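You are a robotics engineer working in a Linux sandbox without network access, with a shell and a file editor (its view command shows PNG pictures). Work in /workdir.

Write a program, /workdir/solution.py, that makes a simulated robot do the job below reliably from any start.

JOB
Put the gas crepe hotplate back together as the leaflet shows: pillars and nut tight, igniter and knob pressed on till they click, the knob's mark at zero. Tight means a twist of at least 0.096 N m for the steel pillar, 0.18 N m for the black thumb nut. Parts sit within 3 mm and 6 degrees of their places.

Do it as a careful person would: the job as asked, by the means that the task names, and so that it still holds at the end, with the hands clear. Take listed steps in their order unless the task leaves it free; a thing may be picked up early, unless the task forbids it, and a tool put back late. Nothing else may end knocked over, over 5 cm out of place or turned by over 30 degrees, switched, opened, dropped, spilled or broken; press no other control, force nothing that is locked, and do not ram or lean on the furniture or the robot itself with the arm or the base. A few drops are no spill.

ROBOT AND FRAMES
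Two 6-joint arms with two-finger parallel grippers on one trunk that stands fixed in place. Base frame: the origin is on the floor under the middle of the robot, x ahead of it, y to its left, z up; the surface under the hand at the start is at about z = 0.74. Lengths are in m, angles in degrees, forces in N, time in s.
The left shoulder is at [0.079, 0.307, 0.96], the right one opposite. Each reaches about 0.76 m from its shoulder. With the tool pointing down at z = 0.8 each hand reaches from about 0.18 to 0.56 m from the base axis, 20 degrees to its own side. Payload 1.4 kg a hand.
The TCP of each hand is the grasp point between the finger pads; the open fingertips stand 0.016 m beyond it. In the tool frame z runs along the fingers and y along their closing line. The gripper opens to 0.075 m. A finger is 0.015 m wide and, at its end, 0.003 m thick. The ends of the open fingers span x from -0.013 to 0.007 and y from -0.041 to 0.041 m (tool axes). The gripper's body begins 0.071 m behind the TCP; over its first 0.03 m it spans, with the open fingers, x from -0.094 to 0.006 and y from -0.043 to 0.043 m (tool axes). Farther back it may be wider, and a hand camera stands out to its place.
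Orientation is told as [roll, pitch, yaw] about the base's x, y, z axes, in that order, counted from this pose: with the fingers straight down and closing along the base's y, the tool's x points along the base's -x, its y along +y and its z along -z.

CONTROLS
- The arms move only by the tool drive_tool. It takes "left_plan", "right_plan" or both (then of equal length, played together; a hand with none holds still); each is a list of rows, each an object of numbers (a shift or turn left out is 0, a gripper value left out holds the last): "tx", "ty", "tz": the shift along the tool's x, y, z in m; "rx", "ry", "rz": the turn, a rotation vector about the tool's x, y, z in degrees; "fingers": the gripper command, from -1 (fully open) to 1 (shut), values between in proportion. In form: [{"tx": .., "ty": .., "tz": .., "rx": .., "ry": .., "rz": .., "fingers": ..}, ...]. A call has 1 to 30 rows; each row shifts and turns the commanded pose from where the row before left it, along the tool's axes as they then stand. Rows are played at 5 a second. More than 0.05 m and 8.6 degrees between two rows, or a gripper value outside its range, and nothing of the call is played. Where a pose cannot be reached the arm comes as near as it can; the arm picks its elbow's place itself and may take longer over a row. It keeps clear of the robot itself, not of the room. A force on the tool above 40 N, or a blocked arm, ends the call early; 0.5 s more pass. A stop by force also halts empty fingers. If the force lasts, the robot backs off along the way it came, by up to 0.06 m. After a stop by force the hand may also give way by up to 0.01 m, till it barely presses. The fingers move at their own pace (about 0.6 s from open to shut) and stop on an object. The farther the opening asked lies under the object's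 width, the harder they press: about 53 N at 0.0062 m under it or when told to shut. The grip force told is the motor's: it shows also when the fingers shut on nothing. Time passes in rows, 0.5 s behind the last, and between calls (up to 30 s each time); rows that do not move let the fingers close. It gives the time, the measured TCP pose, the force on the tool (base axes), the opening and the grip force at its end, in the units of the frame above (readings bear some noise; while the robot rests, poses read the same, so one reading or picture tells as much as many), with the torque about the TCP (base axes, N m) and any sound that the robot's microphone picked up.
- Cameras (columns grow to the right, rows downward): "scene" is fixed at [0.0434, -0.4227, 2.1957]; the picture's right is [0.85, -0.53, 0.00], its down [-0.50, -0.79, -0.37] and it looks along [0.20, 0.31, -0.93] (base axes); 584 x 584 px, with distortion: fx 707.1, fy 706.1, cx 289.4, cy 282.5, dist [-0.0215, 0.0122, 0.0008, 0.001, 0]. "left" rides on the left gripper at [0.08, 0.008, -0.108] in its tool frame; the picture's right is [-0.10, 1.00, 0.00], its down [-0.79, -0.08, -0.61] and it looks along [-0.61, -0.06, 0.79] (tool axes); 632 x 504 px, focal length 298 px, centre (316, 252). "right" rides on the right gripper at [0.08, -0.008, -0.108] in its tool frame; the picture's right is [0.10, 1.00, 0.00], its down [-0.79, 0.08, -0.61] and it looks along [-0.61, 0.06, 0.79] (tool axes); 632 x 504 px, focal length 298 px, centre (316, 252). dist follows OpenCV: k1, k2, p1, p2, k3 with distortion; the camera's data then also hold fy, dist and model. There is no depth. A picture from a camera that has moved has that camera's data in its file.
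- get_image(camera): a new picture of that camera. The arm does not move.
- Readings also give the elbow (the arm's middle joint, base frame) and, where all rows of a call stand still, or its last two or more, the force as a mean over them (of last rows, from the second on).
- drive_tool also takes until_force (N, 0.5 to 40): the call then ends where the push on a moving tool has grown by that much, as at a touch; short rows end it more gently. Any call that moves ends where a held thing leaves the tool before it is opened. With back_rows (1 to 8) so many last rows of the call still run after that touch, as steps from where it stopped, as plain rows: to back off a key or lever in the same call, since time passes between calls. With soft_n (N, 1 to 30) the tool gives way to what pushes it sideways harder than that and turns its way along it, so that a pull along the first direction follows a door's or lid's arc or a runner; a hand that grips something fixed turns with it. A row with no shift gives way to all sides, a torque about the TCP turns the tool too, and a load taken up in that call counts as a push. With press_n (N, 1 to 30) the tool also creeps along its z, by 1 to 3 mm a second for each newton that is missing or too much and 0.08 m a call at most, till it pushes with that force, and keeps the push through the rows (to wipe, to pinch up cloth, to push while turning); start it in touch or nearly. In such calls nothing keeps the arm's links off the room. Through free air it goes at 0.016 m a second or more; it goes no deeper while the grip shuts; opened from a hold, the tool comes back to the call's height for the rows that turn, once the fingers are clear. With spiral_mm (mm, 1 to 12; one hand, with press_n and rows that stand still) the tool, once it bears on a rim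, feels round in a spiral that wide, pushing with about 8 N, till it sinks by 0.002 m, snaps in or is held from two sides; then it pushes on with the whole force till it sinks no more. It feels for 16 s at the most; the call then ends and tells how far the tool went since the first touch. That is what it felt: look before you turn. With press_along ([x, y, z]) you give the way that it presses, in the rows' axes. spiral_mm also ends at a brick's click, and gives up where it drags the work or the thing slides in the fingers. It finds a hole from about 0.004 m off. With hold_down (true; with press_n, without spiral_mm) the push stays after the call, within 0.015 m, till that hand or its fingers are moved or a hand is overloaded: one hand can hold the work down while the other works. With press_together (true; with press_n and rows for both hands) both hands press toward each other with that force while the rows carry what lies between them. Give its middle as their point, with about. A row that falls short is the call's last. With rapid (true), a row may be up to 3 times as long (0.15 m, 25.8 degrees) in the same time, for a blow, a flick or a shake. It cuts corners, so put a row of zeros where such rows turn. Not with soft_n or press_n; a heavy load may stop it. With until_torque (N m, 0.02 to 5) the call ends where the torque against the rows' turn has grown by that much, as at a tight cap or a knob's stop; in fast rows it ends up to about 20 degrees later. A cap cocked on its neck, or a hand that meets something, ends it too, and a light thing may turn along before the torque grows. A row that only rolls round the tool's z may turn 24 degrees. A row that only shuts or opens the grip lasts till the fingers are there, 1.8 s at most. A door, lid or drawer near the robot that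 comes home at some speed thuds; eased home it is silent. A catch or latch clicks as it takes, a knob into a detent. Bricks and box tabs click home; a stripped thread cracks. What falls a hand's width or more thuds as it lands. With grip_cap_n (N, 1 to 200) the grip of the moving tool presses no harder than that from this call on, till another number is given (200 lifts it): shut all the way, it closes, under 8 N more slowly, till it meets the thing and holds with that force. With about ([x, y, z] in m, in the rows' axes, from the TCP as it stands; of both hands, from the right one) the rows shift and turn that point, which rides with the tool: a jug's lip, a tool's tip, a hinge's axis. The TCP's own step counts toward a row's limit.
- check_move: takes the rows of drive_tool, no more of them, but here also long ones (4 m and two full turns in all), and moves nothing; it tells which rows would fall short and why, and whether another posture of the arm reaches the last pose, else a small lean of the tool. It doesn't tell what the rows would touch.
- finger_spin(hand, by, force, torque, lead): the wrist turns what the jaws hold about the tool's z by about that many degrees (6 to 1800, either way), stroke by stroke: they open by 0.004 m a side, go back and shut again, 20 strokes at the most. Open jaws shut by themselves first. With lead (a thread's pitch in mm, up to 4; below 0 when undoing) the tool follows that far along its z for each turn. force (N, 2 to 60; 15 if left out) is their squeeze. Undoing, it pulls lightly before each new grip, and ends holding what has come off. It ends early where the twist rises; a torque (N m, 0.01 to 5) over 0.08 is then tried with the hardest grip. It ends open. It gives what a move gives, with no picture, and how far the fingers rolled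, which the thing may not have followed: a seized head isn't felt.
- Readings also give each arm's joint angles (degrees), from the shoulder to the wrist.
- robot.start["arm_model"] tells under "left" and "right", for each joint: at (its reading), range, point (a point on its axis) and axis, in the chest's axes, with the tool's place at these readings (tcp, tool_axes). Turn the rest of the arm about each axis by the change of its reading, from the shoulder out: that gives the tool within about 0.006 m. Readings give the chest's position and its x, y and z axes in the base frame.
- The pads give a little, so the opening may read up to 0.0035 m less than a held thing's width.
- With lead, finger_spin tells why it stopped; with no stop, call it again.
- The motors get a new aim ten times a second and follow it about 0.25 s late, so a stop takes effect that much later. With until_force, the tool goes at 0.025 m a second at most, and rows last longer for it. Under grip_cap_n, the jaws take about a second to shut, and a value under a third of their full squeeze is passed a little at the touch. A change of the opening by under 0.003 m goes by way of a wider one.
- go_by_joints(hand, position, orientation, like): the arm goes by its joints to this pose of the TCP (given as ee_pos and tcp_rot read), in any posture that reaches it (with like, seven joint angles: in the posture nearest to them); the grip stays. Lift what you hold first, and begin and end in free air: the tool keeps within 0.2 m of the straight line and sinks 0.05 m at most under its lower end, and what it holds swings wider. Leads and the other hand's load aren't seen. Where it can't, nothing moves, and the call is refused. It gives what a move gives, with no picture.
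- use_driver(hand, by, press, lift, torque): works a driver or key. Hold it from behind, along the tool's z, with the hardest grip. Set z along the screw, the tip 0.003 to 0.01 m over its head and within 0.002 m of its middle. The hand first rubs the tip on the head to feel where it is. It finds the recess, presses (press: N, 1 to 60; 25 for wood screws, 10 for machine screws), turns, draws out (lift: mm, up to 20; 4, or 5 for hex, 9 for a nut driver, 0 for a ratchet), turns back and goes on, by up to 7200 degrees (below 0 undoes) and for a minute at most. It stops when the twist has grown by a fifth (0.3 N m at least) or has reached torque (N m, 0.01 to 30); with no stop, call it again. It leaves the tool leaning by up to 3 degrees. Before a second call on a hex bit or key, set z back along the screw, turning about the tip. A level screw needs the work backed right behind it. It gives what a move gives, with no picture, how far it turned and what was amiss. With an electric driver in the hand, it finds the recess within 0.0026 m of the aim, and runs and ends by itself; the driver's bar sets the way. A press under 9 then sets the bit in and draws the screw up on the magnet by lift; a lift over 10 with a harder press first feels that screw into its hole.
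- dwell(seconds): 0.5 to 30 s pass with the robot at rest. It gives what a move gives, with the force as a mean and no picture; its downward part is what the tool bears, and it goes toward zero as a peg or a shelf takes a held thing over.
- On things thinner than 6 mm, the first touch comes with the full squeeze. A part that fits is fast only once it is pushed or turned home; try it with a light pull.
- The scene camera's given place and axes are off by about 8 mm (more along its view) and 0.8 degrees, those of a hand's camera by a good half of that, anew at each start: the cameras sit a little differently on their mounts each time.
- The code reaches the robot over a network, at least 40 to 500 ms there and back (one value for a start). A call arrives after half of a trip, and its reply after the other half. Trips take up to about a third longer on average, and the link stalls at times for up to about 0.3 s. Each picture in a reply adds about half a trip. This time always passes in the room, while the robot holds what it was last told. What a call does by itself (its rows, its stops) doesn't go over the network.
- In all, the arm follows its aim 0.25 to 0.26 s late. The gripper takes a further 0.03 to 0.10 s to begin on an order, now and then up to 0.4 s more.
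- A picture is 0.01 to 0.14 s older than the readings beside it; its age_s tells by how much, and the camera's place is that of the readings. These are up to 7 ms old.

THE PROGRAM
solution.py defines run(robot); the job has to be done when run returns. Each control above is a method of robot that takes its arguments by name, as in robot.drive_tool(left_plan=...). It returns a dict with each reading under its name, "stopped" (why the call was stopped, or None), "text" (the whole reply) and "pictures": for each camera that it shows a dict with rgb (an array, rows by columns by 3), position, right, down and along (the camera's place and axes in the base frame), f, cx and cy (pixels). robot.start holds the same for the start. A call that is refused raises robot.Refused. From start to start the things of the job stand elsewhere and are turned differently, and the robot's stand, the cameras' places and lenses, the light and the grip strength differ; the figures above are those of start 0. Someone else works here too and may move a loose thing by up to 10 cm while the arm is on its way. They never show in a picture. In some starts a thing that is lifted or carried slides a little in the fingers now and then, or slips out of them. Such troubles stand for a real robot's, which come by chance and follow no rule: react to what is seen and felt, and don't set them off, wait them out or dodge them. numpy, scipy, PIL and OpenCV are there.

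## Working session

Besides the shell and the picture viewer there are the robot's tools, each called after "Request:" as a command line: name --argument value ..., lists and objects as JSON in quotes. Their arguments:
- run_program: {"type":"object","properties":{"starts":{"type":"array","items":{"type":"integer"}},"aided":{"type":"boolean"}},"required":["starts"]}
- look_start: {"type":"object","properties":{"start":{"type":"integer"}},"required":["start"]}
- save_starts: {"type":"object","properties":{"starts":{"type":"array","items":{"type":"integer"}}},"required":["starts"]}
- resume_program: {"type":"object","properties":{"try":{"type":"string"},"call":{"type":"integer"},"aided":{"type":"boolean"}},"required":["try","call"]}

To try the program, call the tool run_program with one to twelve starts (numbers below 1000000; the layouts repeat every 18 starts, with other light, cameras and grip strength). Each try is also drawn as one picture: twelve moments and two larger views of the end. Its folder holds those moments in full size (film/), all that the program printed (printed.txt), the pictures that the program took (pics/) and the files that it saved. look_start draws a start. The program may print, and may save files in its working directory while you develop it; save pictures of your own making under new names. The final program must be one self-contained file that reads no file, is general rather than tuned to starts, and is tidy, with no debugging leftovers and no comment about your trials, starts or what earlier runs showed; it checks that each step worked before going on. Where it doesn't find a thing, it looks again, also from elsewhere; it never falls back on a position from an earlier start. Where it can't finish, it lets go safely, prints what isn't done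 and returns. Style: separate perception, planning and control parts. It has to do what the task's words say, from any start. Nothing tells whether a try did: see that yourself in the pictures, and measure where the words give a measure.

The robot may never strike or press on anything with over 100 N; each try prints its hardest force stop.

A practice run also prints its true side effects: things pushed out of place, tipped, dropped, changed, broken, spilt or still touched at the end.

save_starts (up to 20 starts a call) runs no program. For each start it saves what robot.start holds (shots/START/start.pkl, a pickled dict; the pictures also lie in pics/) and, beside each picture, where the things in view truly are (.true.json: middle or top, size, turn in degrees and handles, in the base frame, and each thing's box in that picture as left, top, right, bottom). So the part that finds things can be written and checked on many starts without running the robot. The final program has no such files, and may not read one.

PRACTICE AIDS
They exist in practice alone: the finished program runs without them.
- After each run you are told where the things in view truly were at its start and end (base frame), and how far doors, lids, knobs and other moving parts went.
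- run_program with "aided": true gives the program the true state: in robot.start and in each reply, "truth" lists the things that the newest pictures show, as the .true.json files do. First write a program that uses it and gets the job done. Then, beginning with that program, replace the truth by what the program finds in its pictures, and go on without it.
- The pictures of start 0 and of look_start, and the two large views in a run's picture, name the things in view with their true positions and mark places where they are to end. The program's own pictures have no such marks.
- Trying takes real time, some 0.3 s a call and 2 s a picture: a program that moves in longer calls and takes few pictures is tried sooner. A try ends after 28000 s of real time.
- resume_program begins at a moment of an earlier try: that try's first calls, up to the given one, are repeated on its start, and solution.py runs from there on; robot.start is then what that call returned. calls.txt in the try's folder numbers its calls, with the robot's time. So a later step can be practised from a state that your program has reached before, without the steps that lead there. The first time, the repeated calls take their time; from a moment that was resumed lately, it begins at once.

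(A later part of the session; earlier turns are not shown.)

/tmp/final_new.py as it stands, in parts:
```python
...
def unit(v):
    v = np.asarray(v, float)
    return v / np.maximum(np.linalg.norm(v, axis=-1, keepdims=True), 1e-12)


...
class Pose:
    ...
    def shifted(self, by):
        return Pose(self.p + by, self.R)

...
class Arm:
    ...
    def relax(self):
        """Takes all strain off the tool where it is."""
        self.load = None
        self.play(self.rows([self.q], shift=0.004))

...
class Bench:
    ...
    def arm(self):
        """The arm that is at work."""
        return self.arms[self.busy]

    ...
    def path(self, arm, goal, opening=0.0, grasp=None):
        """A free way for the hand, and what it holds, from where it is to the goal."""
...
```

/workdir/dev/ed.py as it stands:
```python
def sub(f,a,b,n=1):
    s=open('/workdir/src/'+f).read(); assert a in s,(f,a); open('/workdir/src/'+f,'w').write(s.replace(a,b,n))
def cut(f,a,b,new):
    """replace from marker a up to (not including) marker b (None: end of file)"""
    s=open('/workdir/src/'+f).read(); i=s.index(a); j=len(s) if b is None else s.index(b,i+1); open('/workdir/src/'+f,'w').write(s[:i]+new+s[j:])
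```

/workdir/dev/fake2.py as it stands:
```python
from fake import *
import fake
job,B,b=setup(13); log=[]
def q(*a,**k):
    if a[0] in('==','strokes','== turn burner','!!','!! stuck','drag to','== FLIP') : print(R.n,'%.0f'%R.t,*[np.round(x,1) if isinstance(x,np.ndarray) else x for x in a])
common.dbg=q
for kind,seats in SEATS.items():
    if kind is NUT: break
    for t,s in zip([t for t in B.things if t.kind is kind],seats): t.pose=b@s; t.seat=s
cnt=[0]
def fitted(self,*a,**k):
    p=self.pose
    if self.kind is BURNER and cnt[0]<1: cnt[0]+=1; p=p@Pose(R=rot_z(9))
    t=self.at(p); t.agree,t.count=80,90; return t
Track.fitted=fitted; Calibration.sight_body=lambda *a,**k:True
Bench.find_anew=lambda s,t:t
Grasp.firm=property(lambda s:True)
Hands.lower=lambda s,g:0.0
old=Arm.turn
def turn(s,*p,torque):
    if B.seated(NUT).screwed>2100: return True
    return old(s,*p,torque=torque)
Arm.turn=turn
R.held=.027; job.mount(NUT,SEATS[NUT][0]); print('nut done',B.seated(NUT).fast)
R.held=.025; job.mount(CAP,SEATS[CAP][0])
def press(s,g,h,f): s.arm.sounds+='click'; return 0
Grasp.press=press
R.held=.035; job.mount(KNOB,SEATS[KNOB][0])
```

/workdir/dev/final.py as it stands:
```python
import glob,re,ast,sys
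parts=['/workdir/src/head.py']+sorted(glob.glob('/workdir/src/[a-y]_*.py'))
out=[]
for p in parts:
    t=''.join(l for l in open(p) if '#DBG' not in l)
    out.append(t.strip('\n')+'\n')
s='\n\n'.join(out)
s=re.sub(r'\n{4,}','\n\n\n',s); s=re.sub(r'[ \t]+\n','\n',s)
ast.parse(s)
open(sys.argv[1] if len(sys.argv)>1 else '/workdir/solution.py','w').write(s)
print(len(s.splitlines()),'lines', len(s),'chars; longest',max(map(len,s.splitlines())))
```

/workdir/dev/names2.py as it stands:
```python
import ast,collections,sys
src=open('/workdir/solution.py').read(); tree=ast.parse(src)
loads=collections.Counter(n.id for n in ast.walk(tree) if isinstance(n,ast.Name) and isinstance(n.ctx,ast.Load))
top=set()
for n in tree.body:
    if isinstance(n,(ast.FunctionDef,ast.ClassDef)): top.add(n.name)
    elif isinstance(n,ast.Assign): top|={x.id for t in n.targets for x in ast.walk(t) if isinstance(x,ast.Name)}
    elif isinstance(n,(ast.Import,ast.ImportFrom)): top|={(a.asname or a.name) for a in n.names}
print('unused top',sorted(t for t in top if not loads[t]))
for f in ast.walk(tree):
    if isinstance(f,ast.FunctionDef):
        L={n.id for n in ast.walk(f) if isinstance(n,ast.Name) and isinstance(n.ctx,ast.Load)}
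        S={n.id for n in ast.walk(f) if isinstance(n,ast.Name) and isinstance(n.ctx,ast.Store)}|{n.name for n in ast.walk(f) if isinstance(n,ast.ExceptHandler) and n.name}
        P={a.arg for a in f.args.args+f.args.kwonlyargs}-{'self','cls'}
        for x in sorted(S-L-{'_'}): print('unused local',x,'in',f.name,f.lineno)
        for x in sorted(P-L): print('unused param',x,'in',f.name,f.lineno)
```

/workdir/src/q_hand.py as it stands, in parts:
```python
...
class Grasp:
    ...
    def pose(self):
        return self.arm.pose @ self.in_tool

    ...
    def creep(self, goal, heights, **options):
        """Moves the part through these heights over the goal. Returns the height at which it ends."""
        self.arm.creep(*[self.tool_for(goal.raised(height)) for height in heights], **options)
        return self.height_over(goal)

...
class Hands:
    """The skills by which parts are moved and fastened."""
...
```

```bash
cd /workdir/src; grep -n "def slide_body" -A75 q_hand.py; grep -n "def shift_body" -A45 r_job.py; head -30 a_*.py | grep import
```

```text
217:    def slide_body(self, leg):
218-        """Pulls the body by its post, ever harder, till it has come the way."""
219-        shift = leg.goal.p - leg.thing.pose.p
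220-        _, arm = self.take_hold(leg)
221-        start, come = arm.pose, 0.0
222-        for force in np.arange(3.0, 24.0, 1.5):
223-            arm.load = (unit(shift) * force, [-0.003, 0.0, 0.008])
224-            arm.creep(*[start.shifted(shift * share) for share in np.linspace(come, min(come + 0.4, 1.0), 6)], shake=0.4)
225-            come = (arm.pose.p - start.p) @ shift / (shift @ shift)
226-            dbg("slide", force, "%.2f" % come, arm.pose.minus(start), arm.reply[arm.hand + "_wrist_force"])  #DBG
227-            if come > 0.93:
228-                break
229-        arm.relax()
230-        shift = (arm.pose.p - start.p) * [1, 1, 0]
231-        self.bench.calibration.put_body(self.bench.calibration.body.shifted(shift), 3, 3)
232-        self.let_go(arm, leg.hold.opening + 0.01)
233-
234-    def turn_burner(self, leg):
235-        """Turns the burner on its post by one of its nozzles."""
236-        _, arm = self.take_hold(leg)
237-        start, end = arm.pose, leg.goal @ leg.thing.pose.inv() @ arm.pose
238-        arm.settle(*[start.blend(end, share) for share in np.linspace(0.2, 1, 5)], shake=0.6, within=1.5)
239-        dbg("turned burner", arm.pose.minus(end), end.minus(start))  #DBG
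240-        burner = self.bench.seated(BURNER)
241-        burner.pose = leg.goal @ leg.thing.pose.inv() @ burner.pose
242-        self.let_go(arm, leg.hold.opening)
243-
244-    def aim_at(self, goal, seated):
245-        """Looks where the seat truly is and how the part lies in the fingers. Returns the goal, and whether the part was well seen."""
246-        grasp, bench = self.grasp, self.bench
247-        if not grasp.firm:
248-            raise Astray(grasp.thing)
249-        view, grasp.thing.pose = grasp.arm.picture(), grasp.pose
250-        matched = seated and bench.sight(grasp.arm, view, grasp.thing, SLACK.get(grasp.thing.kind, 0.0))
251-        grasp.sighted, grasp.thing.pose = grasp.sighted or matched, grasp.pose
252-        seen = grasp.refit(view, bench.surroundings(grasp.thing, view))
253-        if seated: dbg("sight", matched, "drift", (grasp.arm.drift @ goal).minus(goal), "part", grasp.pose.minus(goal), tru(bench, Thing(grasp.thing.kind, grasp.pose)))  #DBG
254-        grasp.spare_elbow(goal.raised(FITS[grasp.thing.kind][0]))
255-        if grasp.slant: dbg("slant", grasp.slant)  #DBG
256-        if seated and grasp.thing.kind is CAP:
257-            if not bench.seated(BURNER): return goal, seen  #DBG
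258-            grasp.thing.blot_out(view)
259-            nozzle = min(self.see_burner(view, 2.0).apply(NOZZLES), key=lambda point: length(point - goal.p))
260-            goal = Pose([*nozzle[:2], goal.p[2]], goal.R)
261-        return goal, seen
262-
263-    def see_burner(self, view, turn):
264-        """The seated burner's pose in a view; it has likely turned by no more than about so many degrees."""
265-        burner = self.bench.seated(BURNER)
266-        for spin in (turn, 15.0):
267-            seen = Track(BURNER, burner.pose).loosened((0.8, 0.8, 0.4, 0.3, 0.3, spin)).fitted(
268-                view, self.bench.neighbours(burner), (5, 3, 2), 200 * (spin > 2))
269-            dbg("burner", "%.2f/%d" % (seen.share, seen.count), seen.pose.minus(burner.pose), "yaw %.1f" % wrap(seen.pose.yaw - self.bench.calibration.body.yaw), tru(self.bench, seen), view=view, things=[seen])  #DBG
270-            if seen.share > 0.3:
271-                burner.pose = Pose(burner.pose.p, rot_z(seen.pose.yaw))
272-                return seen.pose
273-        return burner.pose
274-
275-    def lower(self, goal):
276-        """Lowers the part in stages over the goal, as far as it follows. Returns its height over the goal."""
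277-        grasp, level = self.grasp, self.grasp.height_over(goal)
278-        while level > -0.004:
279-            aimed = level - 0.009
280-            level = grasp.creep(goal, np.linspace(level, aimed, 6)[1:])
281-            dbg("lower %.1f" % (aimed * 1000), grasp.pose.minus(goal), grasp.arm.sounds)  #DBG
282-            if level > aimed + 0.004:
283-                halted, level = level, grasp.press(goal, level, TOUCH)
284-                dbg("bear", grasp.pose.minus(goal), grasp.arm.sounds)  #DBG
285-                if level > halted - 0.0015:
286-                    break
287-        return level
288-
289-    def feel_on(self, goal):
290-        """Lowers the part onto its peg; where it lands on top, it is dabbed about till it sinks. Tells whether it did."""
291-        grasp, (peg, enough) = self.grasp, FITS[self.grasp.thing.kind]
292-        hunt = Hunt(grasp.track.at(grasp.pose).foot_covariance + np.eye(2) * (1.0 if grasp.sighted else 2.0) ** 2)
159:    def shift_body(self):
160-        """Slides the body a little if a stud is too far off to screw a pillar on, or if it bars the way to a far part."""
161-        leg = None if self.body_slid else plan_body_shift(self.bench.linkages, self.bench.calibration.body, self.bench.space)
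162-        if leg:
163-            dbg("== body", leg.hand, leg.cost, (leg.goal.p - leg.thing.pose.p) * 1000)  #DBG
164-            self.hands.slide_body(leg)
165-            self.body_slid = True
166-            self.bench.locate_body(leg.hand, 3, 3)
167-
168-    def insist(self, step, *details):
169-        """Does a step; after a setback it clears up and tries anew."""
170-        trouble, patience, self.bench.body_checked = None, ATTEMPTS, False
171-        self.bench.shunned.clear()
172-        while patience > 0:
173-            try:
174-                if trouble:
175-                    self.recover(trouble)
176-                return step(*details)
177-            except TROUBLES as setback:
178-                dbg("!!", setback)  #DBG
179-                if not isinstance(setback, Setback): import traceback; dbg("!! BUG", traceback.format_exc())  #DBG
180-                if self.bench.robot.t > DBG.limit: raise Setback("dev time")  #DBG
181-                trouble, patience = setback, patience - (4 if isinstance(setback, Missing) else 1)
182-        raise trouble
183-
184-    def work(self):
185-        self.insist(self.bench.survey)
186-        dev_plan(self)  #DBG
187-        self.insist(self.shift_body)
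188-        for kind, seats in SEATS.items():
189-            if kind in DBG.skip: continue  #DBG
190-            for seat in seats:
191-                if self.bench.robot.t > DBG.limit: raise Setback("dev time")  #DBG
192-                self.insist(self.mount, kind, seat)
193-        self.bench.park(self.bench.busy)
194-
195-    def give_up(self, trouble):
196-        """Lets go safely and tells what is left to do."""
197-        for step in (self.clear_hand, lambda: self.bench.park(self.bench.busy)):
198-            try:
199-                if self.bench.busy:
200-                    step()
201-            except TROUBLES as setback:
202-                print(f"While clearing up: {setback}.")
203-        done = [thing.kind for thing in self.bench.things if thing.seat is not None and thing.fast]
204-        left = [f"{len(seats) - done.count(kind)} x {kind.name}" for kind, seats in SEATS.items() if done.count(kind) < len(seats)]
```

```bash
cd /workdir/src; grep -n "import" *.py | head -20; grep -n "def creep" -A22 *.py | head -90; grep -n "def relax" -A14 *.py; grep -n "def let_go" -A26 q_hand.py; grep -n "class Setback" -B1 -A14 *.py; grep -n "def recover" -A32 r_job.py; grep -n "def drive" -A32 *.py | head -60
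```

```text
head.py:9:import contextlib
head.py:10:import functools
head.py:11:import itertools
head.py:12:import math
head.py:13:from types import SimpleNamespace
head.py:15:import cv2
head.py:16:import numpy as np
r_job.py:179:                if not isinstance(setback, Setback): import traceback; dbg("!! BUG", traceback.format_exc())  #DBG
m_motion.py:134:    def creep(self, *poses, shake=0.6, rest=0, **options):
m_motion.py-135-        """A slow move through close poses; a steady dither keeps the joints from sticking."""
m_motion.py-136-        joints = self.joints(poses)
m_motion.py-137-        shaken = [q + self.dither(q) * shake * (-1) ** k for k, q in enumerate(joints)]
m_motion.py-138-        self.play(self.rows(shaken + joints[-1:]) + [{} for _ in range(rest)], **options)
m_motion.py-139-
m_motion.py-140-    def turn(self, *poses, torque):
m_motion.py-141-        """Turns what the fingers hold through these poses. Tells whether it resisted with this torque."""
m_motion.py-142-        try:
m_motion.py-143-            self.move(*poses, until_torque=torque)
m_motion.py-144-        except Setback as stop:
m_motion.py-145-            dbg("turn stop", str(stop)[22:80])  #DBG
m_motion.py-146-            if self.opening < 0.003 or not any(words in str(stop) for words in ("torque grew", "left the tool")):
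m_motion.py-147-                raise
m_motion.py-148-            return True
m_motion.py-149-        return False
m_motion.py-150-
m_motion.py-151-    def regrip(self, *poses, opening, force):
m_motion.py-152-        """Opens the fingers, moves through these poses and shuts them again."""
m_motion.py-153-        self.play([{"fingers": fingers_for(opening)}] + self.rows(self.joints(poses)) + [{}, {}, {"fingers": 1.0}], grip_cap_n=force)
m_motion.py-154-
m_motion.py-155-    def twist(self, point):  #DBG
m_motion.py-156-        force, moment = (np.array(self.reply[self.hand + key]) for key in ("_wrist_force", "_moment"))  #DBG
--
q_hand.py:63:    def creep(self, goal, heights, **options):
q_hand.py-64-        """Moves the part through these heights over the goal. Returns the height at which it ends."""
q_hand.py-65-        self.arm.creep(*[self.tool_for(goal.raised(height)) for height in heights], **options)
q_hand.py-66-        return self.height_over(goal)
q_hand.py-67-
q_hand.py-68-    def press(self, goal, height, force):
q_hand.py-69-        """Bears down on the part where it is. Returns the height at which it ends."""
q_hand.py-70-        self.bear(force)
q_hand.py-71-        self.pressed = True
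q_hand.py-72-        try:
q_hand.py-73-            return self.creep(goal, [height] * 4)
q_hand.py-74-        finally:
q_hand.py-75-            self.bear(0.0)
q_hand.py-76-
q_hand.py-77-    def refit(self, view, others, spread=RESTING):
q_hand.py-78-        """Measures how the part lies in the fingers; a spread's axes are across, along the closing line, and up.
q_hand.py-79-
q_hand.py-80-        Tells whether the part was well seen."""
q_hand.py-81-        tool, kind = view.camera @ view.mount.inv(), self.thing.kind
q_hand.py-82-        across = unit(np.cross(tool.R[:, 1], UP))
q_hand.py-83-        pivot = Pose(tool.apply([-0.003, 0.0, 0.01]), np.c_[across, tool.R[:, 1], np.cross(across, tool.R[:, 1])])
q_hand.py-84-        before, play = self.track.at(tool @ self.in_tool), [1, 1, 1, 2, 1, 3] if kind in SLACK else 1
q_hand.py-85-        still = before.loosened(spread * play * (2 if kind is SHIELD and spread is CLOSING else 1), pivot).fitted(view, others)
m_motion.py:159:    def relax(self):
m_motion.py-160-        """Takes all strain off the tool where it is."""
m_motion.py-161-        self.load = None
m_motion.py-162-        self.play(self.rows([self.q], shift=0.004))
m_motion.py-163-
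m_motion.py-164-    def grip(self, force):
m_motion.py-165-        with contextlib.suppress(Short):
m_motion.py-166-            self.play([{"fingers": 1.0}], grip_cap_n=force)
m_motion.py-167-
m_motion.py-168-    def open(self, opening):
m_motion.py-169-        with contextlib.suppress(Short):
m_motion.py-170-            self.play([{"fingers": fingers_for(opening)}])
m_motion.py-171-
m_motion.py-172-    def picture(self):
m_motion.py-173-        """A picture taken at rest. The camera's stated place also shows the small bias that the readings have."""
188:    def let_go(self, arm, opening, way=UP):
189-        """Opens the fingers and draws them off the part."""
190-        arm.relax()
191-        arm.open(opening)
192-        self.grasp, start = None, arm.pose
193-        arm.creep(*[within_reach(arm.linkage, start.shifted(way * height), start if height < 0.04 else None)
194-                    for height in np.linspace(0.006, HOVER + 0.005, 9)], rest=1)
195-
196-    def release(self):
197-        grasp = self.grasp
198-        grasp.thing.pose = grasp.pose
199-        self.let_go(grasp.arm, grasp.hold.opening, grasp.hold.way_out(grasp.pose, grasp.yaw))
200-
201-    def drag(self, leg):
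202-        """Draws a far part nearer under the flat of the fingers."""
203-        thing, shift = leg.thing, leg.goal.p - leg.thing.pose.p
204-        arm, _ = self.reach_round(leg.hand, thing, leg.hold, leg.yaw)
205-        start = leg.hold.at(thing.pose, leg.yaw).raised(-0.002)
206-        arm.load = (-UP * (3.0 + 1.5 * WEIGHTS.get(thing.kind, 0.0)), [-0.003, 0.0, 0.016])
207-        arm.creep(*[start] * 4)
208-        dbg("drag from", arm.pose.minus(start), arm.reply[arm.hand + "_wrist_force"])  #DBG
209-        dbg("pic", view=arm.picture(), things=[thing])  #DBG
210-        arm.creep(*[start.shifted(shift * share) for share in np.linspace(0, 1, 24)], shake=0.4)
211-        dbg("drag to", arm.pose.minus(start), shift * 1000, arm.reply[arm.hand + "_wrist_force"])  #DBG
212-        thing.pose = thing.pose.shifted((arm.pose.p - start.p) * [1, 1, 0])
213-        dbg("pic", view=arm.picture(), things=[thing])  #DBG
214-        arm.load, end = None, start.shifted(shift)
m_motion.py-10-
m_motion.py:11:class Setback(Exception):
m_motion.py-12-    """A step did not work out; it may be tried again."""
m_motion.py-13-
m_motion.py-14-
m_motion.py-15-class Short(Setback):
m_motion.py-16-    """An arm did not get as far as it was told to."""
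m_motion.py-17-
m_motion.py-18-
m_motion.py-19-class Blocked(Setback):
m_motion.py-20-    """No free way was found, and nothing has moved."""
m_motion.py-21-
m_motion.py-22-
m_motion.py-23-class Missing(Setback):
m_motion.py-24-    """A long search did not turn up a part that can be reached."""
m_motion.py-25-
124:    def recover(self, trouble):
125-        """Clears the hand, and looks for the part that has gone astray or else at the body."""
126-        bench, hands, grasp = self.bench, self.hands, self.hands.grasp
127-        if bench.busy is None or not bench.things or isinstance(trouble, Askew):
128-            return
129-        lost = grasp.thing if grasp and not grasp.firm else getattr(trouble, "thing", None)
130-        if hands.focus and (grasp or not lost):
131-            bench.shunned.append(hands.focus)
132-        if self.part:
133-            self.part.setbacks += 1
134-        hands.focus = None
135-        self.clear_hand()
136-        if lost not in bench.things or lost.seat is not None:
137-            bench.locate_body(bench.busy)
138-        if lost in bench.things and lost.seat is not None:
139-            hands.check(lost)
140-        elif lost in bench.things:
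141-            bench.find_anew(lost).setbacks = lost.setbacks - 1
142-        elif grasp and grasp.thing.seat is None and grasp.thing.kind in TWO_ENDED:
143-            bench.examine(grasp.thing)
144-
145-    def mount(self, kind, seat):
146-        """Brings a part of this kind to its seat and fastens it."""
147-        bench = self.bench
148-        for _ in range(5):
149-            if not any(thing.seat is seat for thing in bench.things):
150-                self.carry(kind, seat)
151-        thing = next((thing for thing in bench.things if thing.seat is seat), None)
152-        if thing is None:
153-            raise Setback(f"a {kind.name} does not get to its seat")
154-        if kind in THREADS:
155-            self.fasten(thing)
156-        else:
```

```bash
cd /workdir/src; grep -n "body_slid" *.py; grep -n "class Hands" -A10 q_hand.py; cat > /tmp/e1.py <<'EOF'
import sys; sys.path.insert(0,'/workdir/dev')
from ed import *
sub('q_hand.py', '''        start, come = arm.pose, 0.0
        for force in np.arange(3.0, 24.0, 1.5):
            arm.load = (unit(shift) * force, [-0.003, 0.0, 0.008])
            arm.creep(*[start.shifted(shift * share) for share in np.linspace(come, min(come + 0.4, 1.0), 6)], shake=0.4)
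            come =''', '''        start, come, stops, self.body_slid = arm.pose, 0.0, 0, True
        for force in np.arange(3.0, 24.0, 1.5):
            arm.load = (unit(shift) * force, [-0.003, 0.0, 0.008])
            try:
                arm.creep(*[start.shifted(shift * share) for share in np.linspace(come, min(come + 0.4, 1.0), 6)], shake=0.4)
            except Setback:
                stops += 1
            come =''')
sub('q_hand.py', '''            if come > 0.93:
                break
        arm.relax()
        shift = (arm.pose.p - start.p) * [1, 1, 0]
''', '''            if come > 0.93 or stops > 1:
                break
        shift = (arm.pose.p - start.p) * [1, 1, 0]
''')
EOF
python3 /tmp/e1.py; sed -n 217,236p q_hand.py
```

```text
r_job.py:19:        self.hands, self.part, self.body_slid = Hands(self.bench), None, False
r_job.py:161:        leg = None if self.body_slid else plan_body_shift(self.bench.linkages, self.bench.calibration.body, self.bench.space)
r_job.py:165:            self.body_slid = True
98:class Hands:
99-    """The skills by which parts are moved and fastened."""
100-
101-    def __init__(self, bench):
102-        self.bench, self.grasp, self.focus = bench, None, None
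103-
104-    def watch(self, arm, thing, track=None):
105-        """Fits a thing in a new picture, going on from its track unless it has been moved. Returns the new track."""
106-        bench, view = self.bench, arm.picture()
107-        if thing.seat is not None and bench.sight(arm, view):
108-            dbg("sight True", (arm.drift @ thing.pose).minus(thing.pose))  #DBG
    def slide_body(self, leg):
        """Pulls the body by its post, ever harder, till it has come the way."""
        shift = leg.goal.p - leg.thing.pose.p
        _, arm = self.take_hold(leg)
        start, come, stops, self.body_slid = arm.pose, 0.0, 0, True
        for force in np.arange(3.0, 24.0, 1.5):
            arm.load = (unit(shift) * force, [-0.003, 0.0, 0.008])
            try:
                arm.creep(*[start.shifted(shift * share) for share in np.linspace(come, min(come + 0.4, 1.0), 6)], shake=0.4)
            except Setback:
                stops += 1
            come = (arm.pose.p - start.p) @ shift / (shift @ shift)
            dbg("slide", force, "%.2f" % come, arm.pose.minus(start), arm.reply[arm.hand + "_wrist_force"])  #DBG
            if come > 0.93 or stops > 1:
                break
        shift = (arm.pose.p - start.p) * [1, 1, 0]
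        self.bench.calibration.put_body(self.bench.calibration.body.shifted(shift), 3, 3)
        self.let_go(arm, leg.hold.opening + 0.01)

    def turn_burner(self, leg):
```

```bash
cd /workdir/src; cat > /tmp/e2.py <<'EOF'
import sys; sys.path.insert(0,'/workdir/dev')
from ed import *
sub('q_hand.py', '''                break
        shift = (arm.pose.p - start.p) * [1, 1, 0]
        self.bench.calibration.put_body''', '''                break
        with contextlib.suppress(Setback):
            arm.relax()
        shift = (arm.pose.p - start.p) * [1, 1, 0]
        self.bench.calibration.put_body''')
sub('q_hand.py', "self.bench, self.grasp, self.focus = bench, None, None", "self.bench, self.grasp, self.focus, self.body_slid = bench, None, None, False")
sub('r_job.py', "self.hands, self.part, self.body_slid = Hands(self.bench), None, False", "self.hands, self.part = Hands(self.bench), None")
sub('r_job.py', "leg = None if self.body_slid else", "leg = None if self.hands.body_slid else")
sub('r_job.py', "            self.body_slid = True\n", "")
EOF
python3 /tmp/e2.py; grep -n "body_slid" *.py; cd /workdir/dev; python3 final.py; python3 names2.py; python3 names.py | grep undefined; grep -i "dbg\|tru(" ../solution.py; timeout 100 python3 fake2.py | tail -5; cp ../solution.py /tmp/final_034.py; diff /tmp/final_031.py /tmp/final_034.py
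```

```text
q_hand.py:102:        self.bench, self.grasp, self.focus, self.body_slid = bench, None, None, False
q_hand.py:221:        start, come, stops, self.body_slid = arm.pose, 0.0, 0, True
r_job.py:161:        leg = None if self.hands.body_slid else plan_body_shift(self.bench.linkages, self.bench.calibration.body, self.bench.space)
3207 lines 161354 chars; longest 150
unused top []
unused param eye in board_outline 969
unused param eye in leaflet_outline 973
unused param eye in mark_outline 978
104 259 == turn burner right [ 3.8  8.4  0.   0.   0.  -9. ] 0.16326530612244813
115 276 strokes right 450.0 315.0 19.999999999999993
nut done True
127 293 == brass flame cap right True  cost 1.6 lean 30/30 [319.  -47.2 741.2] 
145 321 == gas knob right True  cost 0.9 lean 10/10 [355.9  98.4 741.2] 
1712a1713
> SMALL = (SLEEVE, NUT, CAP, KNOB)
1770c1771
<     across = [pinch(UP * kind.height / 2, lean, (-0.003, 0.012)) for lean in (-105, -90, 90, 105) if kind in (SLEEVE, NUT, CAP, KNOB)]
---
>     across = [pinch(UP * kind.height / 2, lean, (-0.003, 0.012)) for lean in (-105, -90, 90, 105) if kind in SMALL]
1910a1912
>         self.landing = min(costs.min() for costs in self.places.values())
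1957c1959
<             leg.cost += 2 * STAGING_COST + best_leg(hand, thing, pose, there, standing).cost
---
>             leg.cost += 2 * STAGING_COST + best_leg(hand, thing, pose, there, standing).cost + self.landing
1970c1972
<         if np.isfinite(min(costs.min() for costs in self.places.values())):
---
>         if np.isfinite(self.landing):
1972c1974
<                 if thing.pose.tilt > 45 and dearer_than(self.picks[hand].min() + 2 * STAGING_COST + 6):
---
>                 if thing.pose.tilt > 45 and dearer_than(self.picks[hand].min() + self.landing + 2 * STAGING_COST + 6):
1978a1981,2002
> def plan_carry(linkages, thing, seat, space, border):
>     """The first leg of a part's way to a seat, or None."""
>     return Route(linkages, thing, seat, space, border).first_leg()
> 
> 
> def plan_clearing(linkages, thing, seat, space, border):
>     """The leg that sets aside a small loose part which keeps the fingers from this one; None if there is no such part."""
>     crowd = [other for other in space.things if other is not thing and other.seat is None and other.kind in SMALL
>              and length(other.middle - thing.middle) < 0.15]
>     wanted = plan_carry(linkages, thing, seat, space.without(*crowd), border) if crowd else None
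>     if wanted is None:
>         return None
>     balls, tool = gripper_balls(wanted.hold.opening), wanted.hold.at(thing.pose, wanted.yaw)
>     for other in sorted(crowd, key=lambda other: Space(space.table, [other]).gaps(balls, [tool])[0][0])[:3]:
>         for spot in free_spots(other.kind.radius, space, border, [nearest_hand(other.middle)], 2):
>             leg = plan_carry(linkages, other, Pose(spot), space, border)
>             if leg:
>                 leg.final = False
>                 return leg
>     return None
> 
> 
2627c2651
<         self.bench, self.grasp, self.focus = bench, None, None
---
>         self.bench, self.grasp, self.focus, self.body_slid = bench, None, None, False
2736c2760
<         start, come = arm.pose, 0.0
---
>         start, come, stops, self.body_slid = arm.pose, 0.0, 0, True
2739c2763,2766
<             arm.creep(*[start.shifted(shift * share) for share in np.linspace(come, min(come + 0.4, 1.0), 6)], shake=0.4)
---
>             try:
>                 arm.creep(*[start.shifted(shift * share) for share in np.linspace(come, min(come + 0.4, 1.0), 6)], shake=0.4)
>             except Setback:
>                 stops += 1
2741c2768
<             if come > 0.93:
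---
>             if come > 0.93 or stops > 1:
2743c2770,2771
<         arm.relax()
---
>         with contextlib.suppress(Setback):
>             arm.relax()
2908a2937
>             self.bench.shunned.clear()
2925c2954,2955
<         Stops that come too early are the joints' own friction; then it takes more twist to stop a stroke."""
---
>         Stops that come too early are the joints' own friction; then it takes more twist to stop a stroke.
>         If the fingers soon miss the part, the strokes are next begun from another side."""
2933c2963
<         resisted, doubts, limit = 0, 0, thing.screwed + 1.6 * needed
---
>         resisted, doubts, soon, limit = 0, 0, thing.screwed + 3.5 * swing, thing.screwed + 1.6 * needed
2935a2966,2967
>                 if thing.screwed < soon:
>                     self.bench.shunned.append(self.focus)
2991c3023
<         self.hands, self.part, self.body_slid = Hands(self.bench), None, False
---
>         self.hands, self.part = Hands(self.bench), None
2994c3026
<         """The next leg of the loose part that is easiest to bring to this seat."""
---
>         """The next leg of the loose part that is easiest to bring to this seat, or else that of a part which is in its way."""
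3001,3003c3033,3035
<             loose = [thing for thing in bench.things if thing.kind is kind and thing.seat is None]
<             for thing in sorted(loose, key=rank):
<                 leg = Route(bench.linkages, thing, body @ seat, bench.space, bench.border).first_leg()
---
>             loose = sorted((thing for thing in bench.things if thing.kind is kind and thing.seat is None), key=rank)
>             for plan, thing in itertools.product((plan_carry, plan_clearing), loose):
>                 leg = plan(bench.linkages, thing, body @ seat, bench.space, bench.border)
3028c3060
<         if kind is KNOB and fallen and not goal.lies:
---
>         if thing.kind is KNOB and fallen and not goal.lies:
3130c3162
<         leg = None if self.body_slid else plan_body_shift(self.bench.linkages, self.bench.calibration.body, self.bench.space)
---
>         leg = None if self.hands.body_slid else plan_body_shift(self.bench.linkages, self.bench.calibration.body, self.bench.space)
3133d3164
<             self.body_slid = True
```

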